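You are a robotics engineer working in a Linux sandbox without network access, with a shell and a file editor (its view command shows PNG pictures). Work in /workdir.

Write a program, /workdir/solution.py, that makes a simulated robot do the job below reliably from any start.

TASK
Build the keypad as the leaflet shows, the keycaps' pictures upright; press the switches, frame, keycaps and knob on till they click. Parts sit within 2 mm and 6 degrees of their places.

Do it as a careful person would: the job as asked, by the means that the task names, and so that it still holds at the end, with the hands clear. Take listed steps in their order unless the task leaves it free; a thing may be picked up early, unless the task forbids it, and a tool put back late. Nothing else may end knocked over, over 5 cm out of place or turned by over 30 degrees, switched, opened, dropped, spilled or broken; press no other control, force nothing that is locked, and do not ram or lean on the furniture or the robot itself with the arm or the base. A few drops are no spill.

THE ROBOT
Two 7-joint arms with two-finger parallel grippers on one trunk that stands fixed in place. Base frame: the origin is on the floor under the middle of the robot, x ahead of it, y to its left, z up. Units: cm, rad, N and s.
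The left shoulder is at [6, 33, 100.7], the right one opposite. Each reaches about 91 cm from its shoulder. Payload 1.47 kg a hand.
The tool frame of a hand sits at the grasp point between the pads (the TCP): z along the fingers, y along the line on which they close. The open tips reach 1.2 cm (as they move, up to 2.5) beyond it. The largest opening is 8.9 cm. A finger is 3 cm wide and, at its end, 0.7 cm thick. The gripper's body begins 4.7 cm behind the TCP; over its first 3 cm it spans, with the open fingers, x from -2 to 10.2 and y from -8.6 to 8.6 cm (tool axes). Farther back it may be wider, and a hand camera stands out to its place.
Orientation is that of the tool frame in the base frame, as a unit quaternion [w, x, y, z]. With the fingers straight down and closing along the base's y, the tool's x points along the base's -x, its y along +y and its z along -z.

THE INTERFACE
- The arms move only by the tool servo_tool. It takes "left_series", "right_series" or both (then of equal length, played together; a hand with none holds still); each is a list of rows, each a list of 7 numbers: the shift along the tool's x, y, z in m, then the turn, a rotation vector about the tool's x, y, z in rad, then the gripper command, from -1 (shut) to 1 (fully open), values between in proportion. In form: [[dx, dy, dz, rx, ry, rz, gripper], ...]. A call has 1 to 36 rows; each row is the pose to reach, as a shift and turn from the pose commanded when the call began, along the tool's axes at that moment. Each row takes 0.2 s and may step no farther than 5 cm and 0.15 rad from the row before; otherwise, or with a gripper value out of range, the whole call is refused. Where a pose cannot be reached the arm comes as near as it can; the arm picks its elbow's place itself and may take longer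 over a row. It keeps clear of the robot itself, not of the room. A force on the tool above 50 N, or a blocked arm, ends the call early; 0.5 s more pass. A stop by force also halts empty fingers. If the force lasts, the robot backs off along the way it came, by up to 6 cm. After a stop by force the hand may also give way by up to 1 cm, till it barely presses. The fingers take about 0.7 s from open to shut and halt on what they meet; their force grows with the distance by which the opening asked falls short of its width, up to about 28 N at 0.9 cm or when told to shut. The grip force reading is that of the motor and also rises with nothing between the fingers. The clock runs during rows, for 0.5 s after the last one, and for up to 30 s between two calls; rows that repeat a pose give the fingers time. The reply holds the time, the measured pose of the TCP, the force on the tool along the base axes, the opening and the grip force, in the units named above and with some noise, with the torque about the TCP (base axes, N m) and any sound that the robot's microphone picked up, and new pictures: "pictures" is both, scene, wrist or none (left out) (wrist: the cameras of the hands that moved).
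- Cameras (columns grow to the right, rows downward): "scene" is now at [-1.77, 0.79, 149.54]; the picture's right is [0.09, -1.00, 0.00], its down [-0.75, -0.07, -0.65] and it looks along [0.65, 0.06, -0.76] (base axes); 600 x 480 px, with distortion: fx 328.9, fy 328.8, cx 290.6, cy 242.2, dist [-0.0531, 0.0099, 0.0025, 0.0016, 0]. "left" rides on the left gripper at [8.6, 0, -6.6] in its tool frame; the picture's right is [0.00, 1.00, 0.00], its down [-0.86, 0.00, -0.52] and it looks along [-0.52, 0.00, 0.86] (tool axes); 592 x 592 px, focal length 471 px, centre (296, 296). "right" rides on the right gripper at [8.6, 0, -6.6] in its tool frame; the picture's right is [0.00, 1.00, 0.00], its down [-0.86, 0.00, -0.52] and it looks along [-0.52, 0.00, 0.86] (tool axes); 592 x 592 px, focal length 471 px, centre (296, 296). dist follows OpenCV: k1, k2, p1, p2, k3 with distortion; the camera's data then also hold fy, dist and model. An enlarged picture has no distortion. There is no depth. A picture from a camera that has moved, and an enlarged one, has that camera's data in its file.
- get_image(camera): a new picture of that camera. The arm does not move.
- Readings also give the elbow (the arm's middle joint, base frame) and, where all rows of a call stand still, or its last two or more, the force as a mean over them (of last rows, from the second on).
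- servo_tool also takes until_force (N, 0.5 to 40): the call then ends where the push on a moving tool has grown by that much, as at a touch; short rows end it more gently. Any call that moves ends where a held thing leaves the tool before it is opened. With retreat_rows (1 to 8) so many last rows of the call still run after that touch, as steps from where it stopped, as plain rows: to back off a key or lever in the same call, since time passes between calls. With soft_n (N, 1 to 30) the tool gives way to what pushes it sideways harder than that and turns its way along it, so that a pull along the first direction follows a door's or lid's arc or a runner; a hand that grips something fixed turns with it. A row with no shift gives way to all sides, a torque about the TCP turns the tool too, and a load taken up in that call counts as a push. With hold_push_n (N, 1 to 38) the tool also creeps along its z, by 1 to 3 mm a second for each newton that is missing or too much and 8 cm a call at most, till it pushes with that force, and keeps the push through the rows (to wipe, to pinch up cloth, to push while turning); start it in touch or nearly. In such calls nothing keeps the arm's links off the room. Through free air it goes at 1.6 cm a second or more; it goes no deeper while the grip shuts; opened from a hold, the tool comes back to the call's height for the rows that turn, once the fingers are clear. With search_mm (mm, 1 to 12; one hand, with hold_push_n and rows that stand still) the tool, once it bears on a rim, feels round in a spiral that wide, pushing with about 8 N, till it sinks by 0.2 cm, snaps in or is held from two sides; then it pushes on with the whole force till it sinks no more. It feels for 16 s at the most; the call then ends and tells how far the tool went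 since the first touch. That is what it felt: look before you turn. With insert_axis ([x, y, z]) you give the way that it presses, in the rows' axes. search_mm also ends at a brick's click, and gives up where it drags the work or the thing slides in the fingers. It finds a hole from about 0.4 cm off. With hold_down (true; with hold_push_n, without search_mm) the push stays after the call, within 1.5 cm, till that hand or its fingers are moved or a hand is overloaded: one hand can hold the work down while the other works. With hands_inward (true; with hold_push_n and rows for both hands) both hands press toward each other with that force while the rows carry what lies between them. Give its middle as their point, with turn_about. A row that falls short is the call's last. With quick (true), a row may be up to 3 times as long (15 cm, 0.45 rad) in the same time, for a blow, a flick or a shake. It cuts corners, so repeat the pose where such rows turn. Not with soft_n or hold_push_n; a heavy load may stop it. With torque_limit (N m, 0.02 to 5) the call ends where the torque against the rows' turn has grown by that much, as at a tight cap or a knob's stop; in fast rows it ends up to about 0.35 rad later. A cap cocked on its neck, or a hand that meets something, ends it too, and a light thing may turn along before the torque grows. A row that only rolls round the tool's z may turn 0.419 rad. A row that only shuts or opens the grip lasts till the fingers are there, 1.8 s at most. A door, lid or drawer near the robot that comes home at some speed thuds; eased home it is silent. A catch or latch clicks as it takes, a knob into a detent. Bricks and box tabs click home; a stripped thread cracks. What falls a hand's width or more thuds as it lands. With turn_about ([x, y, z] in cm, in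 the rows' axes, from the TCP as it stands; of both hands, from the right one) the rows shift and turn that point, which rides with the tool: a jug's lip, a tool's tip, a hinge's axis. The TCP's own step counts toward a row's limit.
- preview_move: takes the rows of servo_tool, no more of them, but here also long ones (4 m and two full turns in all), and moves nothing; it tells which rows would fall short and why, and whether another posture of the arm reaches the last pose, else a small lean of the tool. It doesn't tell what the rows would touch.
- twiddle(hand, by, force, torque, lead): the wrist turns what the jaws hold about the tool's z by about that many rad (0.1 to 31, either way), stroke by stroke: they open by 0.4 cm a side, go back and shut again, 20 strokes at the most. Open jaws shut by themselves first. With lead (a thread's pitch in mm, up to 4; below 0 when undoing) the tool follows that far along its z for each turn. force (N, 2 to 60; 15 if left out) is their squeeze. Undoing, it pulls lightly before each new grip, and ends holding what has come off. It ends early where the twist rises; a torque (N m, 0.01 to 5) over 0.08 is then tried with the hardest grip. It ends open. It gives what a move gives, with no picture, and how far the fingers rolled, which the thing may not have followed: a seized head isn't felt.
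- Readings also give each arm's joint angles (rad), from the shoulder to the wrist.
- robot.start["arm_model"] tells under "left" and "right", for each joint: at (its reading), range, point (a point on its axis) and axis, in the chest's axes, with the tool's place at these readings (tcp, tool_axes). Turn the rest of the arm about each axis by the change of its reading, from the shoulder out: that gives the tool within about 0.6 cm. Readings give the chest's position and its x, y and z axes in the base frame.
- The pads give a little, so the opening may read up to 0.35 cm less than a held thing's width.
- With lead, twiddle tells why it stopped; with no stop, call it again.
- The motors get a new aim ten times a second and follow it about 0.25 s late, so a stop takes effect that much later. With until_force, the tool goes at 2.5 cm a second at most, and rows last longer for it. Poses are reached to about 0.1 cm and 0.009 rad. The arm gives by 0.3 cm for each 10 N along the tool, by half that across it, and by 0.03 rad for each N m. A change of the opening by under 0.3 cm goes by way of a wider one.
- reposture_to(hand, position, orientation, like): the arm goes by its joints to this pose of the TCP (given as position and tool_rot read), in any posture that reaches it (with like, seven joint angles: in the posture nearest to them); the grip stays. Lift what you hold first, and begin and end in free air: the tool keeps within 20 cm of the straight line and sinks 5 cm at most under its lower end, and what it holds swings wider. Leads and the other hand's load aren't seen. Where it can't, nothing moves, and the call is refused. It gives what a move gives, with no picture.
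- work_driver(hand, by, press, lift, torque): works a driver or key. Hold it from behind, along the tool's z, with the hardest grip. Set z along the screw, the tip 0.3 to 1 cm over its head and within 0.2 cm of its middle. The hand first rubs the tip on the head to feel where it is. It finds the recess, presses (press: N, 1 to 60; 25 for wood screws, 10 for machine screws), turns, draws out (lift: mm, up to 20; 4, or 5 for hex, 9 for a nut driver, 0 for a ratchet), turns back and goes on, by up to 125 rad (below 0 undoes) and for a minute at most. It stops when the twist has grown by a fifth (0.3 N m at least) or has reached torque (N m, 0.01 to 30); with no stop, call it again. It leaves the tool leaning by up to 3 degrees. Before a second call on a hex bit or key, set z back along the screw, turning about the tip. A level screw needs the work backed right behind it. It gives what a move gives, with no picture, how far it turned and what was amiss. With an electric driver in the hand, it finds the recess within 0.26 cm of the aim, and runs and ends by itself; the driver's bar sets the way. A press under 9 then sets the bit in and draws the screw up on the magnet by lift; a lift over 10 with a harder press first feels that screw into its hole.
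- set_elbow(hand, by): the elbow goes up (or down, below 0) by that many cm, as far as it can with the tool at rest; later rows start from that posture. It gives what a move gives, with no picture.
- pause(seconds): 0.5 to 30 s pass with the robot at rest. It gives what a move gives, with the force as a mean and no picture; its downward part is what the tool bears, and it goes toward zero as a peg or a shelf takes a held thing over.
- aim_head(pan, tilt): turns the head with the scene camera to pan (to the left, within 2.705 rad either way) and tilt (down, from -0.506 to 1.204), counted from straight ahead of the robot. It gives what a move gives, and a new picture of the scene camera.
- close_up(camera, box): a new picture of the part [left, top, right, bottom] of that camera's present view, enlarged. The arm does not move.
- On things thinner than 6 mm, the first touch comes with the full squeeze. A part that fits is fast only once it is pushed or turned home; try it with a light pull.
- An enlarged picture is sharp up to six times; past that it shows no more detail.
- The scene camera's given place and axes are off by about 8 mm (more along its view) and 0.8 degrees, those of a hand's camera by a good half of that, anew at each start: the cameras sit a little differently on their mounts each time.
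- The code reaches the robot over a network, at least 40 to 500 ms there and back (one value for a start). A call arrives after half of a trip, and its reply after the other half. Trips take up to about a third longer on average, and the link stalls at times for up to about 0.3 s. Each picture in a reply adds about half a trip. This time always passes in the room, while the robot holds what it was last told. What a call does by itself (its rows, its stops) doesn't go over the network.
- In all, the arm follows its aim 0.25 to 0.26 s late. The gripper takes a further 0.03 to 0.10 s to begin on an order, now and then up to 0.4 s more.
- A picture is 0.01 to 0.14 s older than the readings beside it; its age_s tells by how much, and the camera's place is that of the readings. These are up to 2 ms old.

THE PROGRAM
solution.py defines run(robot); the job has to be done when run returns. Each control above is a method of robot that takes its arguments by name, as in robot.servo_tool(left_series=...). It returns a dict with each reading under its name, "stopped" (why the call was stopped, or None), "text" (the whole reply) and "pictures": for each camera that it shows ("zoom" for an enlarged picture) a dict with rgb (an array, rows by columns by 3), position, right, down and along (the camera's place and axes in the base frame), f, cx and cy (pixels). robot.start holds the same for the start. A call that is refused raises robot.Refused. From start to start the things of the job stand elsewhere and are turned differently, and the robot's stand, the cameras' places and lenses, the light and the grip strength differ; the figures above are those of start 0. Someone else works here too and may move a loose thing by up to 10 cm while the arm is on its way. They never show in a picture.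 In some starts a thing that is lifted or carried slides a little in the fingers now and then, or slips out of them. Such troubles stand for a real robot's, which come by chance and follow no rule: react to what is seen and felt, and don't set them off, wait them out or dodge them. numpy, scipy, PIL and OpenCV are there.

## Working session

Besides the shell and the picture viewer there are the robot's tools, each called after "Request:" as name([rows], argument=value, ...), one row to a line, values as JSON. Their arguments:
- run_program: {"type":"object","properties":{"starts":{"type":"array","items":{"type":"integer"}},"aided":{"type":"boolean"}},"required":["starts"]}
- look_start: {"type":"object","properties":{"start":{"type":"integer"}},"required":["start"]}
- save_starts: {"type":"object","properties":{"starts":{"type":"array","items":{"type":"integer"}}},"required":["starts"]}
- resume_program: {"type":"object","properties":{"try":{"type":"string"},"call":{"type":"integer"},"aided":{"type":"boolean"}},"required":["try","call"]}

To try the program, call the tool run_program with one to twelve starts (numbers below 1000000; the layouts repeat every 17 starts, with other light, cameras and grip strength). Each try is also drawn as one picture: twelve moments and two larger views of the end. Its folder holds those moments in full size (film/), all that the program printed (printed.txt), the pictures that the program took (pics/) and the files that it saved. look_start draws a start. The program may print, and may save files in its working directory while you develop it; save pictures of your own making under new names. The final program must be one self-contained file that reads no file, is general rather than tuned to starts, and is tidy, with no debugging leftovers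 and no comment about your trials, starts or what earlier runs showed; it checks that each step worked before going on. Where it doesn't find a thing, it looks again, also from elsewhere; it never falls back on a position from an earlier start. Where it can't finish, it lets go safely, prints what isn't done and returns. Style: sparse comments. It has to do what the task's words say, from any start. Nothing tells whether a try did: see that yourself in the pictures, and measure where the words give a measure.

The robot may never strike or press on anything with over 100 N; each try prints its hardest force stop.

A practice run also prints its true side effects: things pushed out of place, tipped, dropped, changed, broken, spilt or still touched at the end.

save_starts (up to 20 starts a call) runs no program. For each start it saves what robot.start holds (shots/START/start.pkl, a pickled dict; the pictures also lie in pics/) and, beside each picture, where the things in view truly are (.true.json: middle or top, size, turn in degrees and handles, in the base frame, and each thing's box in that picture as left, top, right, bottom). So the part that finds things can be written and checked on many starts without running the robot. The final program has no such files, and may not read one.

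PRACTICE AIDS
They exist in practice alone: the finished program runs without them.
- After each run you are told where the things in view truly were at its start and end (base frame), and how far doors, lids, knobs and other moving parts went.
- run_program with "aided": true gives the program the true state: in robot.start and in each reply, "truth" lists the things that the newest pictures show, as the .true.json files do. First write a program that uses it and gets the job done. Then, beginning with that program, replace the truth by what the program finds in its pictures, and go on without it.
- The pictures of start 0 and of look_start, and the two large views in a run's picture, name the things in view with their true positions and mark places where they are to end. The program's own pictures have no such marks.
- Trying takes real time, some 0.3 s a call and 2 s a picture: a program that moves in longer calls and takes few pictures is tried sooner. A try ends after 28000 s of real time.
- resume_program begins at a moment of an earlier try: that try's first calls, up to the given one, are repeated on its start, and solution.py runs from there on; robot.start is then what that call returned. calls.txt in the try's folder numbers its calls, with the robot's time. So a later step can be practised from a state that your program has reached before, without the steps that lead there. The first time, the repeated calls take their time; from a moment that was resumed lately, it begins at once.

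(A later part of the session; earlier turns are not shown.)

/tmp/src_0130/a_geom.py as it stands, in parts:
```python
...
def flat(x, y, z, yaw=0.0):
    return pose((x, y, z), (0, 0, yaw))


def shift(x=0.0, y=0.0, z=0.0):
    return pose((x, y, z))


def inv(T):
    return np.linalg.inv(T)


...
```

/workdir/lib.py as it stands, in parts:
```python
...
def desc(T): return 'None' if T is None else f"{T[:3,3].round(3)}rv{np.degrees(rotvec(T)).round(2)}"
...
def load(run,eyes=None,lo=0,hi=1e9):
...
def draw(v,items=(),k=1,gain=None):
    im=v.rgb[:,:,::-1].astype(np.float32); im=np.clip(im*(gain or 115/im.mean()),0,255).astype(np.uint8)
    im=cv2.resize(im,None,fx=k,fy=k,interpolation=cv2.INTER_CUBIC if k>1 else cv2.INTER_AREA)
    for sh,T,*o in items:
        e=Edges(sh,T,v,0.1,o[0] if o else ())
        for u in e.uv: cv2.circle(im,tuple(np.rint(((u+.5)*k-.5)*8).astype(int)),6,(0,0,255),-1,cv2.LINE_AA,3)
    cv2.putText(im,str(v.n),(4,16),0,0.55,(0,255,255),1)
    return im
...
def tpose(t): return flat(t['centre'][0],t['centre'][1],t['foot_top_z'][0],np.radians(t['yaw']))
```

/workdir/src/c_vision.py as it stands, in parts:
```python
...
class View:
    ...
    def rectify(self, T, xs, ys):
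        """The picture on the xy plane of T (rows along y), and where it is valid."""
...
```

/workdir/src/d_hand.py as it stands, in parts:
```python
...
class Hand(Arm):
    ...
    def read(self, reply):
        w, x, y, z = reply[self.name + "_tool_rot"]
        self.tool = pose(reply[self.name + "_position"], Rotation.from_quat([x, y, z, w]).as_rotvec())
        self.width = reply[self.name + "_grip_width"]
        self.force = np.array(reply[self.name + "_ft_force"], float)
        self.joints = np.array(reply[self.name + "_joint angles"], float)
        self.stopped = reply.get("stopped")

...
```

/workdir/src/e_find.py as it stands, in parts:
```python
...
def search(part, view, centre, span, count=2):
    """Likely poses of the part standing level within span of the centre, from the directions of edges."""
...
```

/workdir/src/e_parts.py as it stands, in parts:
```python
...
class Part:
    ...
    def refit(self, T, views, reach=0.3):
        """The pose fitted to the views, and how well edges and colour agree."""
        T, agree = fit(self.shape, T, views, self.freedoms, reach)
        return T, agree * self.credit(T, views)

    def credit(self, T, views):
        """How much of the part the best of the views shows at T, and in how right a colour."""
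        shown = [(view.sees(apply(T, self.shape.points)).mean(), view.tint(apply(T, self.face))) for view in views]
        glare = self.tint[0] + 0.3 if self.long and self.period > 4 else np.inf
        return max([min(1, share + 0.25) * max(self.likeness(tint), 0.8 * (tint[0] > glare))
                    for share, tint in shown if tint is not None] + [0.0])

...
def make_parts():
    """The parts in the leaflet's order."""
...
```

```bash
cd /workdir; cat src/d_hand.py; cat src/x_dev.py
```

```text
# ---------------------------------------------------------------- hands

DOWN = np.diag([-1.0, 1.0, -1.0, 1.0])
ARM, WRIST_BACK, WRIST_SIDE = 64.9, 24.7, 7.6


def tool_pose(p, yaw, lean=0.0):
    """Fingers down, the camera looking along yaw; a positive lean swings the fingers that way too."""
    return flat(*p, yaw) @ pose(rv=(0, -lean, 0)) @ DOWN


def split(T):
    """The tool's orientation as a swing from straight down and a yaw."""
    axis = np.cross(-UP, T[:3, 2])
    swing = axis / max(norm(axis), 1e-9) * np.arccos(np.clip(-T[2, 2], -1, 1))
    return swing, yaw_of(pose(rv=-swing) @ T @ DOWN)


def apart(A, B):
    return norm(A[:3, 3] - B[:3, 3]) + 8 * norm(rotvec(inv(A) @ B))


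def raised(T, height):
    return shift(z=height) @ T


def glide(start, end, step, laps=0):
    """Poses along a straight line, with gentle first and last steps."""
    (swing0, yaw0), (swing1, yaw1) = split(start), split(end)
    turn, way = wrap(yaw1 - yaw0) + 2 * np.pi * laps, end[:3, 3] - start[:3, 3]
    n = int(np.ceil(max(norm(way) / step, (abs(turn) + norm(swing1 - swing0)) / 0.14, 1e-6)))
    marks = np.cumsum([0.5] + [1.0] * (n - 1) + [0.5]) / n if n > 2 else np.arange(1, n + 1) / n
    return [pose(start[:3, 3] + s * way, swing0 + s * (swing1 - swing0)) @ flat(0, 0, 0, yaw0 + s * turn) @ DOWN
            for s in marks]


class Arm:
    """The kinematics of one arm. Its tuck is the angle by which the elbow is swung in from straight up."""

    def __init__(self, start, name):
        model, chest = start["arm_model"][name], np.array(start["chest position"])
        self.side = 1 if name == "left" else -1
        self.zero, self.points = np.array(model["at"]), np.array(model["point"]) + chest
        self.axes = np.array(model["axis"]) / norm(model["axis"], 1)[:, None]
        self.end = pose(model["tcp"] + chest, Rotation.from_matrix(np.transpose(model["tool_axes"])).as_rotvec())
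        self.shoulder, self.limits = self.points[0], (np.array(model["range"]) + (0.08, -0.08)).T
        self.tucks = (-0.1, 0.95) if name == "left" else (0.4, 1.4)

    def forward(self, q):
        """The tool's pose, its Jacobian and the tuck."""
        M, points, axes = np.eye(4), [], []
        for p, a, R in zip(self.points, self.axes, Rotation.from_rotvec(self.axes * (q - self.zero)[:, None]).as_matrix()):
            points.append(apply(M, p))
            axes.append(M[:3, :3] @ a)
            M = M @ np.r_[np.c_[R, p - R @ p], [[0, 0, 0, 1]]]
        T, elbow, line = M @ self.end, points[3] - self.shoulder, points[5] - self.shoulder
        across = np.cross(UP, line)
        tuck = np.arctan2(-self.side * elbow @ across, elbow @ np.cross(line / norm(line), across))
        return T, np.vstack([np.cross(axes, T[:3, 3] - np.array(points)).T, np.transpose(axes)]), tuck

    def follow(self, q, T, tuck=None, rounds=2):
        """The joints at T by the least change from q, as the robot finds them, or with the given tuck."""
        for _ in range(rounds):
            now, J, angle = self.forward(q)
            error = np.r_[T[:3, 3] - now[:3, 3], rotvec(T @ inv(now))]
            if tuck is not None:
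                slope = [(self.forward(q + d)[2] - angle) / 1e-3 for d in np.eye(7) * 1e-3]
                J, error = np.vstack([J, slope]), np.r_[error, tuck - angle]
            change = J.T @ np.linalg.solve(J @ J.T + 1e-3 * np.eye(len(J)), error)
            q = q + change / max(1, norm(change) / 0.4)
        return q

    def posture(self, T, tuck):
        """The joints at T with the elbow up and forward."""
        q = np.array([-self.side * self.bearing(T[:3, 3]), 0.6, 0, 1.6, 0, 1.0, 0])
        q[6] = wrap(self.side * (split(T)[1] - self.bearing(T[:3, 3])) - np.pi)
        q = self.follow(q, T, tuck, 9)
        if q[1] < 0:
            q[:3] = wrap(q[0] + np.pi), -q[1], wrap(q[2] + np.pi)
        q[6] = wrap(q[6])
        return q

    def bearing(self, p):
        return float(np.arctan2(p[1] - self.shoulder[1], p[0] - self.shoulder[0]))

    def roll(self, T):
        """About the angle of the last joint at T."""
        return (self.side * (split(T)[1] - self.bearing(T[:3, 3])) + 0.4) % (2 * np.pi) - 2.8

    def wound_up(self, T):
        return abs(self.roll(T) - 0.1) > 2.8

    def slack(self, T):
        """How many cm of reach are to spare at T; below 0 it is out of reach."""
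        v = T[:3, 3] - WRIST_BACK * T[:3, 2] - self.shoulder
        along = v @ T[:3, 2]
        stretch = np.hypot(along, norm(v - along * T[:3, 2]) - WRIST_SIDE)
        return min(ARM - stretch, stretch - 26)

    def within_reach(self, T, slack):
        for _ in range(80):
            if self.slack(T) >= slack:
                break
            far = norm((T[:3, 3] - self.shoulder)[:2]) > 45
            T = shift(*heading(self.bearing(T[:3, 3])) * (-0.5 if far else 0.5)) @ T
        return T


class Hand(Arm):
    def __init__(self, robot, name):
        super().__init__(robot.start, name)
        self.robot, self.name, self.mount = robot, name, MOUNT
        self.rest = tool_pose((56, 38, 102), 0.9) if name == "left" else tool_pose((50, -29, 106), -0.3)
        self.lens = robot.start["pictures"][name]
        self.read(robot.start)
        self.aim, self.opening, self.least = self.tool, self.width, np.inf
        self.clicks, self.parked, self.calibrated = 0, False, False

    def read(self, reply):
        w, x, y, z = reply[self.name + "_tool_rot"]
        self.tool = pose(reply[self.name + "_position"], Rotation.from_quat([x, y, z, w]).as_rotvec())
        self.width = reply[self.name + "_grip_width"]
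        self.force = np.array(reply[self.name + "_ft_force"], float)
        self.joints = np.array(reply[self.name + "_joint angles"], float)
        self.stopped = reply.get("stopped")

    @property
    def gripping(self):
        return self.width > self.least

    def reposture(self, goal):
        """Goes to these joint angles in short stages, none of which lets the tool sink."""
        start, goal = self.joints, np.clip(goal, *self.limits)
        floor = min(self.tool[2, 3], self.forward(goal)[0][2, 3])
        stages = int(np.abs(goal - start)[:6].max() / 0.6) + 1
        for k in range(1, stages + 1):
            q = start + (goal - start) * k / stages
            T = self.forward(q)[0]
            q = np.clip(self.follow(q, raised(T, max(0, floor - T[2, 3])), rounds=4), *self.limits)
            T = self.forward(q)[0]
            x, y, z, w = map(float, Rotation.from_matrix(T[:3, :3]).as_quat())
            self.read(self.robot.reposture_to(hand=self.name, position=T[:3, 3].tolist(), orientation=[w, x, y, z],
                                              like=q.tolist()))
            self.aim = self.tool
            if self.stopped:
                raise Trouble(f"the {self.name} arm is blocked ({self.stopped})")

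    def set_tuck(self, tuck):
        """Swings the elbow toward this tuck, as far as the joints allow with the tool at rest."""
        now = self.forward(self.joints)[2]
        for share in (1, 0.75, 0.5, 0.25):
            q = self.follow(self.joints, self.aim, now + share * (tuck - now), 6)
            if np.abs(q - np.clip(q, *self.limits)).max() < 0.03:
                return self.reposture(q)

    def unfold(self, T):
        """Goes from any posture to T with the elbow forward; an elbow behind the shoulder comes over the inner side."""
        goal = self.posture(T, self.tucks[0] + 0.1)
        if self.joints[1] < 0 and self.side < 0:
            turn = min(self.joints[0], goal[0])
            self.reposture(np.array([turn, 0, 0.6 - turn, 2.0, 0, 1.3, (self.joints[6] + goal[6]) / 2]))
        self.reposture(goal)

    def send(self, poses, **options):
        steps = [inv(self.aim) @ T for T in poses]
        grip = float(np.clip(self.opening / 4.44 - 1, -1, 1))
        rows = [[*map(float, S[:3, 3] / 100), *map(float, rotvec(S)), grip] for S in steps]
        reply = self.robot.servo_tool(**{self.name + "_series": rows}, **options)
        self.read(reply)
        self.clicks += any(word in str(reply.get("heard")) for word in ("snap", "click"))
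        if "left the tool" in str(self.stopped):
            self.least = np.inf
        miss = inv(poses[-1]) @ self.tool
        arrived = not self.stopped and norm(miss[:3, 3]) < 0.6 and norm(rotvec(miss)) < 0.04
        if not arrived or "hold_push_n" in options:
            self.aim = self.tool
        else:
            # The joints land with some scatter, so the reading corrects the aim only in part.
            self.aim = poses[-1] @ pose(0.45 * miss[:3, 3], 0.45 * rotvec(miss))
        return arrived

    def play(self, poses, **options):
        """Goes through the poses; False if it was stopped or fell short."""
        poses = poses + [poses[-1]] * 2
        while poses:
            n = 1
            while n < min(36, len(poses)) and norm(rotvec(inv(self.aim) @ poses[n])) < 2.9:
                n += 1
            if not self.send(poses[:n], **options) and (self.stopped or n == len(poses)):
                return False
            poses = poses[n:]
        return True

    def move(self, *targets, step=4.0, **options):
        return self.play(sum((glide(a, b, step) for a, b in zip((self.aim,) + targets, targets)), []), **options)

    def go(self, *targets, **options):
        if not self.move(*targets, **options) and (self.stopped or not self.move(targets[-1], **options)):
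            raise Trouble(f"the {self.name} hand did not arrive ({self.stopped})")

    def pass_by(self, *targets):
        """Like go, but leaves out the targets at which the hand is already."""
        stops = [self.aim]
        for T in targets:
            if apart(T, stops[-1]) > 0.25:
                stops.append(T)
        if len(stops) > 1:
            self.go(*stops[1:])

    def route(self, T, step):
        """Poses on the way to T that keep the wrist off its stop, and the tucks that they would bring."""
        routes, laps = [], 0
        for _ in range(2):
            poses, q, tucks = glide(self.aim, T, step, laps), self.joints, []
            for P in poses:
                q = self.follow(q, P)
                tucks.append(self.forward(q)[2])
            routes.append((abs(q[6]), poses, tucks))
            if abs(q[6]) < 2.9:
                break
            laps = -self.side * np.sign(q[6])
        return min(routes, key=lambda r: r[0])[1:]

    def travel(self, T, step=4.0, steer=None):
        """Goes to T through free air with the elbow in, away from the room; steer may change the way there."""
        if apart(T, self.aim) < 0.25:
            return
        poses, tucks = self.route(T, step)
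        change = max(self.tucks[0] - min(tucks), min(0, self.tucks[1] - max(tucks)))
        if abs(change) > 0.05:
            if steer:
                self.move(raised(self.aim, 0.5 + 3 * min(0.6, abs(change))), step=1.5)
            self.set_tuck(tucks[0] + change + 0.08 * np.sign(change))
            poses, tucks = self.route(T, step)
            if min(tucks) < self.tucks[0] - 0.2 and not steer:
                return self.unfold(T)
        if not self.play(steer([self.aim] + poses) if steer else poses):
            raise Trouble(f"the {self.name} hand did not get through ({self.stopped})")

    def settle(self, T, points, tolerance, height=0.08, tries=14):
        """Repeats a small move till the given points of the tool frame are sideways within the tolerance."""
        for k in range(tries):
            error = apply(self.tool, points) - apply(T, points)
            if norm(error[:, :2], 1).max() < tolerance * (1 + 0.06 * k) and abs(error[:, 2].mean()) < height:
                return True
            self.go(T)
        return False

    def open_to(self, width, rows=2):
        self.opening = width
        aim = self.aim
        self.send([aim] * rows)
        if not self.stopped:
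            self.aim = aim

    def grip(self, width):
        self.open_to(width, 4)
        self.least = self.opening + np.clip((self.width - self.opening) / 2, 0.12, 0.3)

    def look(self, points=None):
        """A picture, enlarged so as to hold the given points."""
        if points is not None:
            q, full = apply(inv(self.tool @ self.mount), points), len(self.lens["rgb"])
            uv = np.clip([self.lens["cx"], self.lens["cy"]] + self.lens["f"] * q[:, :2] / np.maximum(q[:, 2:], 1), 0, full)
            size = int(np.clip(np.ptp(uv, axis=0).max() + 8, full / 6 + 1, full))
            if size < 0.9 * full:
                left, top = (int(c) for c in np.clip((uv.min(0) + uv.max(0) - size) / 2, 0, full - size))
                reply = self.robot.close_up(camera=self.name, box=[left, top, left + size, top + size])
                return View(reply["pictures"]["zoom"], self.tool, self.width, self)
        return View(self.robot.get_image(camera=self.name)["pictures"][self.name], self.tool, self.width, self)




import pickle, time, sys, os, traceback
np.set_printoptions(precision=2,suppress=True,linewidth=170)
LOG=[]; OUT=[]
def P(*a): OUT.append(' '.join(map(str,a)))
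class Rec:
    def __init__(s,robot): s._r=robot; s.start=robot.start; s.Refused=robot.Refused; s.n=0; s.seen=[]; s.t=0
    def __getattr__(s,k):
        f=getattr(s._r,k)
        def g(**kw):
            try: r=f(**kw)
            except s.Refused as e: P('      # REFUSED',k,str(e)[:200]); raise
            s.n+=1; s.t=r.get('time_s',s.t)
            if r.get('truth'): s.seen=r['truth']
            q=dict(r)
            if q.get('pictures'): q['pictures']={c:{**p,'rgb':cv2.imencode('.jpg',p['rgb'],[1,97])[1]} for c,p in q['pictures'].items()}
            LOG.append((k,kw,q))
            ex=[l for l in r['text'].split('\n') if not l.startswith(('time_s','left_','right_','chest','head pan','left joints','right joints')) and "stops so far" not in l and "times; it has" not in l and 'as much as was asked' not in l]
            if kw.get('until_force',0)>4.5 or 'hold_push_n' in kw:
                h='left' if 'left_series' in kw else 'right'; ex=[f"uf{kw.get('until_force')} z{r[h+'_position'][2]-72:.2f} F{r[h+'_ft_force']} M{r[h+'_ft_torque']} w{r[h+'_grip_width']}"]+[e[:150] for e in ex]
            if 'right_elbow' in r and r['right_elbow'][1]<-31: ex.append(f"ELBOW {r['right_elbow']}")
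            if ex and k not in('get_image','close_up'): P('      #',s.n,k,' / '.join(ex)[:300])
            return r
        return g
def desc(T): return 'None' if T is None else f"{T[:3,3].round(2)}rv{np.degrees(rotvec(T)).round(1)}"
def short(a):
    if isinstance(a,Part): return a.name+(str(a.tilt) if a.tilt else '')
    if isinstance(a,Hand): return a.name[0].upper()
    if isinstance(a,Grasp): return f'G(w{a.width:.2f},l{a.risk:.2f})'
    if isinstance(a,np.ndarray): return desc(a) if a.shape==(4,4) else str(a.round(2)) if a.size<4 else '.'
    if isinstance(a,(tuple,list)): return '('+','.join(map(short,a))+')' if len(a)<5 else '.'
    if isinstance(a,(float,np.floating)): return f'{a:.3f}'
    if isinstance(a,(str,int,bool,type(None),np.bool_)): return str(a)
    return '.'
REC=[None]
def trace(owner,name,args=True,ind='  ',only=None):
    f=getattr(owner,name) if not isinstance(owner,dict) else owner[name]
    def g(*a,**k):
        try: r=f(*a,**k)
        except Trouble as e: P(ind+name,REC[0].n,'TROUBLE',e); raise
        if only is None or sys._getframe(1).f_code.co_name in only: P(ind+name,REC[0].n,*([short(x) for x in a if short(x)!='.'] if args else []),'->',short(r))
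        return r
    if isinstance(owner,dict): owner[name]=g
    else: setattr(owner,name,g)
def truth_near(T):
    ts=[t for t in REC[0].seen if t['name'] not in('parts rest','leaflet') and norm(np.subtract(t['centre'][:2],T[:2,3]))<7]
    out=[]
    for t in ts:
        c=apply(inv(T),t['centre']); out.append(f"{t['name'].split()[-1]}({c[0]:.1f},{c[1]:.1f},z{t['foot_top_z'][0]-72:.1f}-{t['foot_top_z'][1]-72:.1f},y{np.degrees(wrap(np.radians(t['yaw'])-yaw_of(T))):.0f},t{t['tilt']})")
    P('    truth',*out)
RUN=run
def run(robot):
    rec=REC[0]=Rec(robot); t0=time.process_time()
    for n in 'draw_away take lower feel rub sweep bed locate study pick_off pinch examine set_camera confirm free_place'.split(): trace(Job,n)
    trace(Job,'line_up',False)
    trace(Hand,'settle',False,'    ')
    trace(globals(),'find',True,'    ',('spot_long','confirm')); trace(globals(),'recognise',False,'    '); trace(globals(),'perch',False,'    '); trace(Part,'refit',False,'    ',('confirm',))
    f0=fit
    def fit2(shape,T,views,*a,**k):
        r=f0(shape,T,views,*a,**k)
        if sys._getframe(1).f_code.co_name in ('sight','see_keypad'): P('    fit',sys._getframe(1).f_code.co_name,desc(inv(T)@r[0]),round(r[1],2))
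        return r
    globals()['fit']=fit2
    adv=Job.advance; sv=Job.survey
    def advance(job):
        part,step=job.next_step(); checkpoint(job,f'{step.__name__} {short(part.form)}')
        if 'HOOK' in globals(): HOOK(job,part,step)
        if len(job.parts)-1-len(job.loose)>=STOP_AT: raise Stuck('dev stop')
        adv(job)
        if step.__name__=='install' and job.case.at is not None and part not in job.loose and part.name in('plate','frame','knob'): truth_near(job.case.at)
    def survey(job):
        if RESUME: return restore(job,RESUME)
        sv(job); P('mount',desc(inv(MOUNT)@job.hand.mount))
        for p in job.parts: P('  ',short(p.form),desc(p.at))
    Job.advance,Job.survey=advance,survey
    if RESUME: rec.start={**robot.start,**pickle.load(open(RESUME,'rb'))['start']}
    try: globals().get('MAIN',RUN)(rec)
    except Exception: P(traceback.format_exc()[-1200:]); print(traceback.format_exc()[-160:])
    finally:
        pickle.dump(LOG,open('log.pkl','wb')); open('trace.txt','w').write('\n'.join(OUT)+'\n'); print('calls',rec.n,'cpu',round(time.process_time()-t0))
def checkpoint(job,k):
    st={'parts':[(p.at,p.last,p.forms.index(p.form),p.tries) for p in job.parts],'built':[i for i,p in enumerate(job.parts) if i and p not in job.loose],'mounts':[(h.mount,h.calibrated,h.parked,h.opening) for h in job.hands],'hand':job.hands.index(job.hand),'site':job.site,'rack':job.rack,'hub':job.hub,
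        'bench':(job.bench.origin,job.bench.fixed),'area':job.area,'start':{k:v for k,v in REC[0].start.items() if k in('arm_model','chest position','head pan, tilt','pictures')}}
    st['start']['pictures']={c:{**p,'rgb':np.zeros((len(p['rgb']),1),np.uint8)} for c,p in st['start']['pictures'].items()}
    pickle.dump(st,open(f'cp{REC[0].n+BASE[0]}.pkl','wb')); P('== cp',REC[0].n+BASE[0],'t',REC[0].t,k)
BASE=[0]
def restore(job,path):
    st=pickle.load(open(path,'rb')); BASE[0]=int(path.split('cp')[-1][:-4])
    for p,s in zip(job.parts,st['parts']): p.at,p.last,p.form,p.tries=s[0],s[1],p.forms[s[2]],s[3]
    for i in st['built']: p=job.parts[i]; job.loose.remove(p); job.case.take_on(p)
    for h,m in zip(job.hands,st['mounts']): h.mount,h.calibrated,h.parked,h.opening=m
    job.hand=job.hands[st['hand']]; job.site=st['site']; job.rack=st['rack']; job.hub=st['hub']
    job.bench=Bench.__new__(Bench); job.bench.origin,job.bench.fixed=st['bench']; job.area=st['area']; job.mark_area()
```

```bash
cd /workdir; cat src/e_find.py src/f_grasp.py; cat lib.py; cat /tmp/h2.py
```

```text
# ---------------------------------------------------------------- finding things

ICON_MATCH = 0.74


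def peaks(score, count, radius, floor=0.0):
    """The highest separate maxima, as (row, column)."""
    score, found = score.astype(np.float32), []
    while len(found) < count and score.max() > floor:
        row, column = np.unravel_index(score.argmax(), score.shape)
        found.append((row, column))
        cv2.circle(score, (int(column), int(row)), int(radius), float(floor), -1)
    return found


def search(part, view, centre, span, count=2):
    """Likely poses of the part standing level within span of the centre, from the directions of edges."""
    shape, top, cell = part.shape, part.face[0, 2], 0.2 if part.long else 0.05
    n, half = 2 * int(span / cell) + 1, int((1.3 if part.long else 2.5) * shape.radius / cell)
    xs = (np.arange(n + 2 * half) - n // 2 - half) * cell
    image, valid = view.rectify(shift(*centre + top * UP), xs, xs)
    smooth = cv2.GaussianBlur(image, (0, 0), 0.5 if part.long else 1.0)
    gx, gy = (cv2.Sobel(smooth, cv2.CV_32F, a, 1 - a) / 8 for a in (1, 0))
    xx, yy, xy = (gx * gx).sum(2), (gy * gy).sum(2), (gx * gy).sum(2)
    c, s = (cv2.GaussianBlur(m / (xx + yy + 0.001) * valid, (0, 0), 0.7) for m in (yy - xx, -2 * xy))
    maps = [(c * np.cos(a) + s * np.sin(a)).astype(np.float32) for a in np.arange(16) * np.pi / 8]
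    colour = (part.likeness(tints(image - view.grey)) * valid).astype(np.float32) if part.long else None

    def shifted(layers, P):
        total = np.zeros((n, n), np.float32)
        for layer, (x, y) in zip(layers, np.clip(np.rint((P - centre)[:, :2] / cell).astype(int) + half, 0, 2 * half)):
            total += layer[y:y + n, x:x + n]
        return total / len(P)

    best, turn = np.zeros((n, n), np.float32), np.zeros((n, n))
    for yaw in np.arange(0, max(part.period, 0.01), 0.05 if part.long else 0.1):
        T = flat(*centre, yaw)
        weights = np.cumsum(shape.weights * ~hidden(shape.points, apply(inv(T), view.cam[:3, 3]), shape.solids))
        k = np.searchsorted(weights, np.linspace(0.005, 0.995, 100) * weights[-1])
        P, Q = (view.onto(apply(T, shape.points[k] + d * shape.tangents[k]), centre[2] + top) for d in (0, 0.01))
        score = shifted([maps[a] for a in np.rint(np.arctan2(*(Q - P).T[1::-1]) * 16 / np.pi).astype(int) % 16], P)
        if part.long:
            score *= shifted(itertools.repeat(colour), apply(T, part.face))
        turn[score > best], best = yaw, np.maximum(best, score)
    return [flat(*centre + (xs[c + half], xs[r + half], 0), turn[r, c]) for r, c in peaks(best, count, 0.8 / cell, 0.1)]


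def find(part, view, centre, span):
    """The best match of the part in the view, standing level within span of the centre: its pose and a score."""
    if part.name in ICONS and not part.tilt:
        icon, T, score = read_icon(view, centre, span)
        return (part.refit(T, [view], 0.15)[0], score) if icon == part.name and score > ICON_MATCH else (None, 0.0)
    flips = (0, np.pi) if part.period > 4 else (0,)
    found = [part.refit(T @ flat(0, 0, 0, flip), [view]) for T in search(part, view, centre, span) for flip in flips]
    return max(found + [(None, 0.0)], key=lambda f: f[1])


def tumble(form, T, views):
    """Like refit, for a part that may lean on something; it takes views from several sides."""
    level = form.refit(T, views, 0.2)
    if level[1] > 0.8:
        return level
    turns, middle = (RX, RY, RZ) if form.period else (RX, RY), shift(z=form.face[0, 2] / 2)
    for freedoms, reach in (((TX, TY, TZ), 0.8), (turns + (TX, TY, TZ), 0.3), ((TX, TY, TZ) + turns, 0.2)) * 2:
        T, agree = fit(form.shape, T, views, freedoms, reach, pivot=T @ middle)
    score = agree * form.credit(T, views)
    return (T, score) if score > level[1] + 0.1 and T[2, 2] > 0.8 else level


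def perch(part, place, views, others):
    """Like find for a long part near the place, which may have landed across other things."""
    def refine(T, stages):
        for freedoms, reach in stages:
            T, agree = fit(part.shape, T, views, freedoms, reach, others)
        P = apply(T, part.shape.points)
        room = min([P[:, 2].min() - TABLE] + [shape.distance(apply(inv(S), P)).min() for shape, S in others])
        return T, agree * part.credit(T, views) * (1 if room > -0.25 else 0.6)

    def spots(form, z):
        found = sorted((find(form, view, np.r_[place[:2], z], 5) for view in views), key=lambda f: -f[1])
        return [T for T, _ in found if T is not None]

    stages = (((TZ, TY, TX), 1.0), ((RY, RZ, TZ, TY, TX), 0.6), ((RX, TZ, TY, TX, RY, RZ), 0.5), ((TX, RY, RZ, TY, TZ, RX), 0.3))
    flips = [flat(0, 0, 0, flip) for flip in ((0, np.pi) if part.period > 4 else (0,))]
    level = [refine(T @ flip, [(PLANAR, 0.3)]) for z in (TABLE, RACK) for T in spots(part, z) for flip in flips]
    level, found = max(level + [(shift(), 0.0)], key=lambda f: f[1]), []
    for roll in (0, -0.55, 0.55, -1.1, 1.1):
        if max(score for _, score in found + [level]) < 0.88:
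            form, R = copy.copy(part), pose(rv=(roll, 0, 0))
            form.shape, form.face = part.shape.moved(R), apply(R, part.face)
            found += [refine(T @ pose(rv=(0, pitch, 0)) @ R @ flip, stages)
                      for T in spots(form, TABLE + 1)[:1 if roll else 2] for pitch in (-0.16, 0, 0.16) for flip in flips]
    found.sort(key=lambda f: -f[1])
    T, score = max([(None, 0.0)] + found + [refine(T, stages[1:]) for T, _ in found[:3]], key=lambda f: f[1])
    return level if score < level[1] + 0.06 or apart(T, part.nearest(level[0], yaw_of(T))) < 0.4 else (T, score)


def surroundings(place):
    return place + np.array(list(itertools.product((-2, 2), (-2, 2), (0, 1.8))))


def recognise(kinds, views, place):
    """The small part that lies near the place, upright or not: its kind, form, pose and score."""
    patch = place + np.array([(x, y, 0.9) for x in np.linspace(-1, 1, 9) for y in np.linspace(-1, 1, 9)])
    colours = np.vstack([tints(view.sample(view.project(patch)[0], view.log) - view.grey) for view in views])
    best = (-np.inf, None, None, None, 0.0)
    for part in kinds:
        for form in part.forms if (part.likeness(colours) > 0.5).mean() > 0.12 else ():
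            starts = [T for T, _ in (find(form, view, place, 1.2) for view in views) if T is not None]
            if starts:
                T, score = max((form.refit(T, views, 0.2) for T in starts), key=lambda f: f[1])
                if len(views) > 1:
                    T, score = tumble(form, T, views)
                # Of two forms that both fit, the one that explains more edges is right.
                edges = sum(Edges(form.shape, T, view, 0.05).weight.sum() for view in views)
                best = max(best, ((score - 0.4) * edges ** 0.5, part, form, T, score), key=lambda b: b[0])
                if score > 0.85 and part.period:
                    break
    return best[1:]


def patch_scores(part, views, spots, lookalikes):
    """How much of the part's colour all the views show at each spot; within the lookalikes' corners it counts little."""
    scores = []
    for view in views:
        uv, depth = view.project(spots)
        tint, scale = tints(view.log - view.grey), view.f / np.median(depth)
        match = np.float32(part.likeness(tint) ** 4 * (tint[..., 0] > part.tint[0] - 0.55))
        for kind, size in ((cv2.MORPH_OPEN, 0.15), (cv2.MORPH_CLOSE, 0.9)):
            match = cv2.morphologyEx(match, kind, cv2.getStructuringElement(cv2.MORPH_ELLIPSE, (int(size * scale) | 1,) * 2))
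        known = np.zeros(match.shape, np.float32)
        for corners in lookalikes:
            cv2.fillConvexPoly(known, cv2.convexHull(np.rint(view.project(corners)[0]).astype(np.int32)), 0.7)
        columns, rows = np.clip(np.rint(uv), 0, len(match) - 1).astype(int).T
        scores.append(np.where(view.sees(spots), cv2.GaussianBlur(match * (1 - known), (0, 0), 0.5 * scale)[rows, columns], 0.3))
    return (np.mean(scores, 0) + np.min(scores, 0)) / 2


@functools.cache
def icon_template(icon, yaw, cell):
    image, fine = np.zeros((2 * int(0.66 / cell) * 4 + 4,) * 2, np.float32), cell / 4
    turn = flat(0, 0, 0, yaw)[:2, :2]
    cv2.fillPoly(image, [np.rint(np.array(c) @ turn.T / 100 / fine + len(image) / 2 - 0.5).astype(np.int32) for c in ICONS[icon]], 1)
    return cv2.GaussianBlur(cv2.resize(image, None, fx=0.25, fy=0.25, interpolation=cv2.INTER_AREA), (0, 0), 0.7)


def read_icon(view, centre, span):
    """The keycap picture that fits best near the centre: its name, the cap's pose and the correlation."""
    cell = 0.04
    xs = np.arange(-span - 0.7, span + 0.7, cell)
    image = view.rectify(shift(*centre + CAP_TOP * UP), xs, xs)[0]
    white = np.exp(image - view.grey).min(2).astype(np.float32)
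    found = []
    for icon, yaw in itertools.product(ICONS, np.arange(60) * np.pi / 30):
        template = icon_template(icon, yaw, cell)
        _, score, _, (column, row) = cv2.minMaxLoc(cv2.matchTemplate(white, template, cv2.TM_CCOEFF_NORMED))
        half = len(template) // 2
        found.append((icon, flat(*centre + (xs[column + half], xs[row + half], 0), yaw), score))
    return max(found, key=lambda f: f[2])


def wooden(tint):
    return (tint[..., 1] > 0.1) & (tint[..., 2] > 0.08) & (tint[..., 2] < 0.7)


def large(mask, cell):
    """The patches of the mask that are larger than any small part."""
    _, labels, stats, _ = cv2.connectedComponentsWithStats(mask.astype(np.uint8), connectivity=4)
    return mask & (stats[labels, cv2.CC_STAT_AREA] * cell ** 2 > 10)


def standouts(view, outlines, thorough=False):
    """Small things that stand out from the table, outside the outlines: (place, score)."""
    cell, span = 0.2, 52
    origin, xs = np.r_[view.tool[:2, 3] - span, TABLE + 0.8], np.arange(0, 2 * span, cell)
    image, valid = view.rectify(shift(*origin), xs, xs)
    image = np.where(valid[..., None], image - view.grey, 0)
    ground = cv2.medianBlur(np.clip(image * 100 + 128, 0, 255).astype(np.uint8), 31).astype(np.float32) / 100 - 1.28
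    odd = np.minimum(1, norm(tints(image - ground) / (0.55, 0.3, 0.3), 2)).astype(np.float32)
    if not thorough:
        odd[large(wooden(tints(image)), cell)] = 0
    for corners in outlines:
        cv2.fillConvexPoly(odd, cv2.convexHull(np.rint((view.onto(corners, origin[2]) - origin)[:, :2] / cell).astype(np.int32)), 0)
    radius = np.hypot(*np.mgrid[-14:15, -14:15]) * cell
    disc, ring = radius < 0.9, (radius > 1.8) & (radius < 2.7)
    score = cv2.filter2D(odd, -1, disc / disc.sum() - ring / ring.sum())
    score *= np.exp(-0.5 * ((tints(ground) / (0.6, 0.2, 0.2)) ** 2).sum(2))
    score *= cv2.erode(valid.astype(np.uint8), disc.astype(np.uint8))
    score = cv2.GaussianBlur(score, (0, 0), 1.5)
    return [(np.r_[origin[:2] + (xs[c], xs[r]), TABLE], score[r, c])
            for r, c in peaks(score, 25, 2 / cell, 0.3 if thorough else 0.42)]


def strip_evidence(view, T):
    """Above 0 where the view shows the case's brass strip on the -y side of T, below 0 where it speaks against that."""
    total, eye = 0.0, apply(inv(T), view.cam[:3, 3])
    for side in (-1, 1):
        if side * eye[1] - 2.6 > 0.3 * eye[2]:
            tones = [view.tint(apply(T, [(x, 2.6 * side, 0.8) for x in xs]))
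                     for xs in (np.linspace(-4, 4, 9), (-6.5, -6, -5.5), (5.5, 6, 6.5))]
            if all(t is not None for t in tones) and max(tones[1][2], tones[2][2]) < 0.15:
                total -= side * (tones[0][2] - (tones[1][2] + tones[2][2]) / 2 - 0.15)
    return total


class Bench:
    """A map of the table: where fixed things stand, and how far the parts were spread."""
    CELL, SIZE = 0.25, 480

    def __init__(self, hub, views):
        self.origin = np.r_[hub[:2] - self.CELL * self.SIZE / 2, TABLE + 0.4]
        xs, seen, wood = np.arange(self.SIZE) * self.CELL, 0, 0
        for view in views:
            image, valid = view.rectify(shift(*self.origin), xs, xs)
            seen, wood = seen + valid, wood + (valid & wooden(tints(image - view.grey)))
        self.fixed = large(wood >= 0.4 * seen, self.CELL)

    def cells(self, P):
        return np.clip(np.rint((P - self.origin)[..., :2] / self.CELL), 0, self.SIZE - 1).astype(np.int32)

    def distances(self, blocked):
        """A function that tells how far points are from the blocked cells; it is below 0 inside them."""
        field = sum(s * self.CELL * cv2.distanceTransform(m.astype(np.uint8), cv2.DIST_L2, 5)
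                    for s, m in ((1, ~blocked), (-1, blocked)))
        return lambda P: field[self.cells(P)[..., 1], self.cells(P)[..., 0]]

    def covered(self, outlines):
        mask = np.zeros(self.fixed.shape, np.uint8)
        for corners in outlines:
            cv2.fillConvexPoly(mask, cv2.convexHull(self.cells(corners)), 1)
        return mask > 0

    def room(self, outlines=()):
        return self.distances(self.fixed | self.covered(outlines))

    def depth(self, points):
        return self.distances(~self.covered([points]))


# ---------------------------------------------------------------- grasps

GAP, PINCH = 1.4, 4.0


class Grasp:
    """A way to hold a part: the tool's pose in the part's frame, and the part's width between the fingers.

    A grasp that is not square turns the part as the fingers shut. rest is the tool's pose for setting the part down."""

    def __init__(self, tool, width, risk=0.0, square=True):
        self.tool, self.rest, self.width, self.risk, self.square = tool, tool, width, abs(risk), square
        inner, outer = (width + GAP) / 2, (width + GAP) / 2 + 4.2
        self.fingers = mirrored([(x, inner + y, z) for x in np.linspace(-1.3, 1.3, 5) for y in (0, 0.7) for z in (2.15, 1.2)])
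        self.corners = mirrored([(x, inner + 0.35, tip_length(width) - 0.4) for x in (-1.1, 1.1)])
        self.back = mirrored([(-1.5, inner + 0.5, z) for z in (0, -2.5)]
                             + [(-2, y, z) for y in (0, outer / 2, outer) for z in (-4.7, -8)])
        self.body = mirrored([(-2, outer, -4.7), (10.2, 4, -4.7), (12, 3, -8), (-4, 4, -25), (4, 4, -25)])


def mirrored(points):
    return np.vstack([points, np.multiply(points, (1, -1, 1))])


def upright_grasp(x, y, z, yaw, width, risk=0.0, square=True):
    return Grasp(tool_pose((x, y, z + tip_length(width)), yaw), width, risk, square)


def corner_grasp(z, yaw, lean, width, square=True):
    """A grasp with those corners of the fingertips that lie away from the camera."""
    T = tool_pose((0, 0, 0), yaw, lean)
    return Grasp(shift(*z * UP - apply(T, (-1.1, 0, tip_length(width) - 0.4))) @ T, width, lean, square)


def fitting_grasps(part):
    """The grasps with which the part can be fitted."""
    x, z, width = part.grip
    z = max(z, TABLE - part.at[2, 3])
    return [upright_grasp(x, 0, z, yaw, width) for yaw in ((0,) if part.name == "board" else (0, np.pi))]


def across_grasps(part):
    """Upright grasps across a long part, however it slopes. A steep one is stood on its edge, and set down leaning."""
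    (_, z, width), roll, grasps = part.grip, np.arcsin(part.at[2, 1]), []
    span = width * np.cos(roll) + part.size[2] * abs(np.sin(roll))
    for x, yaw in itertools.product(np.linspace(-6, 6, 13), yaw_of(part.at) + np.array([0, np.pi])):
        under = apply(part.at, mirrored([(x - 0.5, width / 2, 0), (x + 0.5, width / 2, 0)]))
        middle, tips = apply(part.at, (x, 0, part.size[2] / 2)), max(TABLE, under[:, 2].min() + z)
        grasp = Grasp(inv(part.at) @ tool_pose((*middle[:2], tips + tip_length(span)), yaw), span, 0, abs(roll) < 0.5)
        grasp.rest = pose(rv=(roll - np.clip(roll, -0.4, 0.4), 0, 0)) @ grasp.tool
        grasps.append(grasp)
    return grasps


def moving_grasps(part):
    """The grasps with which the part can be put elsewhere; leaning ones reach farther."""
    if part.name == "case" and part.floor < LEDGE:
        return [upright_grasp(x, y, part.floor + 0.14, yaw, 1.25)
                for x in (0, -2.7, 2.7) for y in (-1.975, 1.975) for yaw in (0, np.pi)]
    if part.name == "board":
        return [upright_grasp(SHAFT + x, 0, z, yaw, width, risk)
                for z, width, risk in ((0.22, 1.21, 0), (0.75, 0.6, 2 * part.level)) for x in (-0.6, 0.6) for yaw in (0, np.pi)]
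    if part.name == "frame":
        xs, leans = ([0], np.arange(4) / 10) if part.level else ([0, -3, 3], np.arange(-3, 4) / 10)
        return [Grasp(pose((x, y, 0.35), (np.sign(y) * -lean, 0, 0)) @ upright_grasp(0, 0, 0, yaw, 1.45).tool, 1.45, lean)
                for x, y, yaw, lean in itertools.product(xs, (-1.97, 1.97), (0, np.pi), leans)] + across_grasps(part) * (not part.level)
    if part.long:
        return across_grasps(part)
    grasps, step = [], np.pi / 8
    symmetry = np.pi if part.form.tilt % 180 else np.pi / 2 if part.period else step
    for yaw in np.arange(16) * step:
        square = abs(wrap(yaw, symmetry)) < 0.01
        width = part.grip[2] if square else 2 * np.abs(part.form.shape.points @ heading(yaw + np.pi / 2)).max()
        grasps += [upright_grasp(*x * heading(yaw)[:2], min(part.grip[1], 0.4), yaw, width, 0, square) for x in (-0.7, 0, 0.7)]
        grasps += [corner_grasp(0.52, yaw, -lean, width, square) for lean in (0.7, 0.85, 1.0)]
    return grasps


def righting_grasps(part):
    """The grasps from which a swing of the hand tips a fallen part toward upright."""
    yaws = np.arange(4) * np.pi / 2 if part.form.tilt == 180 else [np.pi]
    return [corner_grasp(0.95, yaw, 0.2, part.grip[2]) for yaw in yaws]


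def pinches(keypad, spot):
    """Tool poses from which the fingers can shut on a spot over the keypad, each as deep as the keypad lets them."""
    swept = mirrored([(x, y, 0) for x in np.linspace(-1.5, 1.5, 11) for y in np.linspace(0.6, PINCH / 2 + 0.7, 8)])
    poses = []
    for yaw, offset in itertools.product(np.arange(8) * np.pi / 8, (0, -1, 1)):
        T = flat(*spot[:2], spot[2] - 0.8, yaw) @ shift(offset)
        while keypad.distance(apply(T, swept)).min() < 0.12:
            T = raised(T, 0.05)
        poses.append(T @ tool_pose((0, 0, tip_length(2)), 0))
    return poses


import pickle, numpy as np, cv2, sys, glob, json, time
np.set_printoptions(precision=3,suppress=True,linewidth=170)
for f in ('a_geom','b_shapes0','b_shapes1','c_vision','d_hand','e_parts','e_find','f_grasp','f_job'): exec(compile(open(f'/workdir/src/{f}.py').read(),f,'exec'))
class Eye:
    def __init__(s): s.mount=MOUNT.copy()
def toolT(r,h):
    q=r[h+'_tool_rot']; T=np.eye(4); T[:3,:3]=Rotation.from_quat([q[1],q[2],q[3],q[0]]).as_matrix(); T[:3,3]=r[h+'_position']; return T
def desc(T): return 'None' if T is None else f"{T[:3,3].round(3)}rv{np.degrees(rotvec(T)).round(2)}"
def eyes_of(run,cp=None):
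    E={'left':Eye(),'right':Eye()}; fs=sorted(glob.glob(f'/workdir/runs/{run}/cp*.pkl'),key=lambda f:int(f.split('cp')[-1][:-4]))
    if fs:
        st=pickle.load(open(fs[-1],'rb')); E['left'].mount=st['mounts'][0][0]; E['right'].mount=st['mounts'][1][0]
    return E
def load(run,eyes=None,lo=0,hi=1e9):
    eyes=eyes or eyes_of(run); out={}; last=None
    for n,(k,kw,r) in enumerate(pickle.load(open(f'/workdir/runs/{run}/log.pkl','rb')),1):
        if 'left_position' in r: last=r
        for c,p in (r.get('pictures') or {}).items():
            if not lo<=n<=hi: continue
            h=kw['camera']; p={**p,'rgb':cv2.imdecode(p['rgb'],1)} if p['rgb'].ndim<3 else p
            v=View(p,toolT(last,h),last[h+'_grip_width'],eyes[h]); v.hand=h; v.truth=r.get('truth'); v.n=n; out[n]=v
    return out
def draw(v,items=(),k=1,gain=None):
    im=v.rgb[:,:,::-1].astype(np.float32); im=np.clip(im*(gain or 115/im.mean()),0,255).astype(np.uint8)
    im=cv2.resize(im,None,fx=k,fy=k,interpolation=cv2.INTER_CUBIC if k>1 else cv2.INTER_AREA)
    for sh,T,*o in items:
        e=Edges(sh,T,v,0.1,o[0] if o else ())
        for u in e.uv: cv2.circle(im,tuple(np.rint(((u+.5)*k-.5)*8).astype(int)),6,(0,0,255),-1,cv2.LINE_AA,3)
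    cv2.putText(im,str(v.n),(4,16),0,0.55,(0,255,255),1)
    return im
def sheet(ims,cols,path='/workdir/v/a.png'):
    ims=list(ims); ims+=[ims[0]*0]*(-len(ims)%cols); cv2.imwrite(path,np.vstack([np.hstack(ims[i:i+cols]) for i in range(0,len(ims),cols)]))
def tpose(t): return flat(t['centre'][0],t['centre'][1],t['foot_top_z'][0],np.radians(t['yaw']))
exec(open('/workdir/lib.py').read())
V=load('030_start218',lo=137,hi=150); print(list(V)); ims=[]
sh=board_shape()
for k,v in V.items():
    t=[t for t in v.truth if 'circuit' in t['name']][0]; ims.append(draw(v,[(sh,tpose(t))],k=592/len(v.rgb)))
sheet(ims,2)
```

```bash
cd /workdir; export OMP_NUM_THREADS=1; grep -n -A14 "install board" runs/030_start218/trace.txt | head -60; ls runs | tail -14; cat /tmp/h1.py
```

```text
79:== cp 136 t 284.0 install board
80-    refit 140 -> ([63.56 27.83 73.8 ]rv[  -0.    -0.  -107.4],0.639)
81-    find 140 board [63.56 27.71 73.8 ] 1.500 -> ([63.22 26.74 73.8 ]rv[  -0.    -0.  -107.4],0.671)
82-  confirm 140 board [63.56 27.71 73.8 ]rv[  -0.    -0.  -107.5] -> None
83-    settle 142 -> True
84-  take 143 board 4.675 L [63.56 27.71 73.8 ]rv[  -0.    -0.  -107.5] G(w1.21,l0.00) -> None
85-    fit sight [-0. -0.  0.]rv[-0. -0.  0.] 0.56
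86-    fit sight [ 0.03 -0.   -0.08]rv[ 0. -0. -0.] 0.06
87-    fit sight [-0. -0.  0.]rv[ 0.  0. -0.] 0.58
88-    fit see_keypad [ 0.02 -0.03  0.  ]rv[0. 0. 0.] 0.92
89-    settle 150 -> True
90-  line_up 150 -> ([58.02 -0.14 75.53]rv[-113.  -140.1   -0. ],.)
91-    settle 160 -> True
92-  feel 168 -4.300 0 0.850 -> 0.950
93-  feel 172 2.300 0 0.850 -> 0.670
--
144:== cp 331 t 675.2 install board
145-  feel 335 -4.300 0 0.850 -> 0.920
146-  feel 340 2.300 0 0.850 -> 0.400
147-      # 347 servo_tool ufNone z4.21 F[-0.1, 0.0, 2.0] M[0.03, -0.02, -0.02] w0.0
148-  sweep 347 -4.300 0 -> None
149-  feel 352 -4.300 0 0.850 -> 0.940
150-  feel 357 2.300 0 0.850 -> 0.400
151-      # 363 servo_tool ufNone z4.15 F[0.9, 0.7, 3.3] M[0.03, -0.01, -0.01] w0.0
152-  sweep 363 -4.300 1 -> None
153-  feel 367 -4.300 0 0.850 -> 0.930
154-  feel 372 2.300 0 0.850 -> 0.390
155-      # 378 servo_tool ufNone z3.87 F[-1.1, -0.4, 2.3] M[0.05, 0.03, 0.02] w0.0
156-  sweep 378 -4.300 -1 -> None
157-  feel 382 -4.300 0 0.850 -> 0.700
158-  feel 387 2.300 0 0.850 -> 0.330
--
191:== cp 505 t 1045.1 install board
192-  feel 509 -4.300 0 0.850 -> 0.680
193-  feel 514 2.300 0 0.850 -> 0.300
194-      # 521 servo_tool ufNone z3.84 F[-0.1, -0.2, 0.7] M[0.0, -0.03, 0.01] w0.03
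195-  sweep 521 -4.300 0 -> None
196-  feel 527 -4.300 0 0.850 -> 0.010
197-  feel 532 2.300 0 0.850 -> 0.010
198-  bed 532 board -> None
199-== cp 532 t 1126.3 install plate
200-    refit 536 -> ([70.93 26.3  73.8 ]rv[  -0.    -0.  -107.4],0.908)
201-  confirm 536 plate [71.11 26.32 73.8 ]rv[  -0.    -0.  -107.6] -> None
202-    settle 539 -> True
203-  take 540 plate 0.186 L [71.11 26.32 73.8 ]rv[  -0.    -0.  -107.6] G(w3.61,l0.00) -> None
204-    fit sight [ 0.05 -0.    0.  ]rv[-0.   0.  -0.2] 0.81
205-    fit sight [-0.07  0.01 -0.08]rv[-0.   0.2 -0. ] 0.79
029_start4
029_start7
030_start205
030_start206
030_start207
030_start208
030_start211
030_start213
030_start214
030_start215
030_start217
030_start218
030_start219
030_start220
exec(open('/workdir/lib.py').read())
import re
parts={p.name:p for p in make_parts()}
def jobs(run):
    L=open(f'/workdir/runs/{run}/trace.txt').read().split('\n'); out=[]
    for i,l in enumerate(L):
        m=re.match(r'  take (\d+) (pad|board|plate|frame) ',l)
        if m and 'TROUBLE' not in l and L[i+1].startswith('    fit sight'): out.append((int(m[1]),m[2],L[i+1]))
    return out
for run in sys.argv[2:]:
    J=[j for j in jobs(run) if j[1] in sys.argv[1]]
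    if not J: continue
    V=load(run)
    for n,name,l in J:
        v=V[min(k for k in V if k>n)]; p=parts[name]; x,z,w=p.grip
        best=None
        for yaw in ((0,) if name=='board' else (0,np.pi)):
            E=v.tool@inv(upright_grasp(x,0,z,yaw,w).tool); T,a=fit(p.shape,E,[v],PLANAR,0.25)
            if best is None or a>best[1]: best=(T,a,E)
            if p.period<4: break
        T,a,E=best; T3,a3=fit(p.shape,T,[v],(TZ,RY,TX,TY,RZ),0.2)
        print(run[4:],v.n,name,desc(inv(E)@T),f'{a:.2f} |',desc(inv(E)@T3),f'{a3:.2f}',flush=True)
```

```bash
cd /workdir; export OMP_NUM_THREADS=1; cat > /tmp/h3.py <<'E'
exec(open('/workdir/lib.py').read())
V=load('030_start218',lo=137,hi=150); print(list(V))
p={p.name:p for p in make_parts()}['board']
v=V[140]; t=[t for t in v.truth if 'circuit' in t['name']][0]; T=tpose(t); print(desc(T), t)
for d in np.arange(-1,2.2,0.25):
    r=p.refit(T@shift(d),[v]); print(d,desc(inv(T)@r[0]),round(r[1],2), round(p.credit(r[0],[v]),2))
at=flat(63.56,27.71,73.8,np.radians(-107.5))
for S in search(p,v,at[:3,3],1.5,4): print('search',desc(inv(T)@S))
T=p.refit(T,[v])[0]
xs=np.arange(-7.5,7.5,0.0125); ys=np.arange(-2,2,0.0125)
im,ok=v.rectify(T@shift(z=0.14),xs,ys); im=np.clip((np.exp(im)-20)*1.3,0,255).astype(np.uint8)[:,:,::-1].copy()
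for x in np.arange(-7,7.1,1): cv2.line(im,(int((x+7.5)/0.0125),0),(int((x+7.5)/0.0125),12),(0,0,255),1)
a=draw(v,[(p.shape,T)],k=592/len(v.rgb)); a=np.pad(a,((0,0),(0,im.shape[1]-a.shape[1]),(0,0)))
cv2.imwrite('v/a.png',np.vstack([im,a]))
E
python3 /tmp/h3.py
```

```text
[140, 147]
[63.8 28.6 73.8]rv[  -0.   -0. -107.] {'name': 'circuit board', 'centre': [63.8, 28.6, 74.9], 'size': [12.9, 2.6, 2.2], 'yaw': -107.0, 'tilt': 0, 'foot_top_z': [73.8, 76.0]}
-1.0 [-0.981  0.008  0.   ]rv[ 0.    0.   -0.39] 0.61 0.93
-0.75 [-0.841  0.007  0.   ]rv[ 0.    0.   -0.39] 0.61 0.94
-0.5 [-0.461  0.005  0.   ]rv[ 0.    0.   -0.39] 0.67 0.98
-0.25 [0.031 0.001 0.   ]rv[ 0.    0.   -0.39] 0.92 1.0
0.0 [0.031 0.001 0.   ]rv[ 0.    0.   -0.39] 0.92 1.0
0.25 [0.031 0.001 0.   ]rv[ 0.    0.   -0.39] 0.92 1.0
0.5 [ 0.473 -0.002  0.   ]rv[ 0.    0.   -0.38] 0.63 1.0
0.75 [ 0.473 -0.002  0.   ]rv[ 0.    0.   -0.38] 0.63 1.0
1.0 [ 0.809 -0.003  0.   ]rv[ 0.    0.   -0.38] 0.61 0.99
1.25 [ 1.181 -0.006  0.   ]rv[ 0.    0.   -0.37] 0.55 1.0
1.5 [ 1.516 -0.008  0.   ]rv[ 0.    0.   -0.38] 0.55 0.96
1.75 [ 1.946 -0.011  0.   ]rv[ 0.    0.   -0.37] 0.63 0.98
2.0 [ 1.946 -0.011  0.   ]rv[ 0.    0.   -0.37] 0.63 0.98
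search [0.48  0.105 0.   ]rv[  0.     0.   178.62]
search [ 1.995 -0.059  0.   ]rv[ 0.    0.   -3.76]
search [-0.534  0.004  0.   ]rv[  0.     0.   178.62]
search [ 1.288 -0.485  0.   ]rv[  0.     0.   175.75]
```

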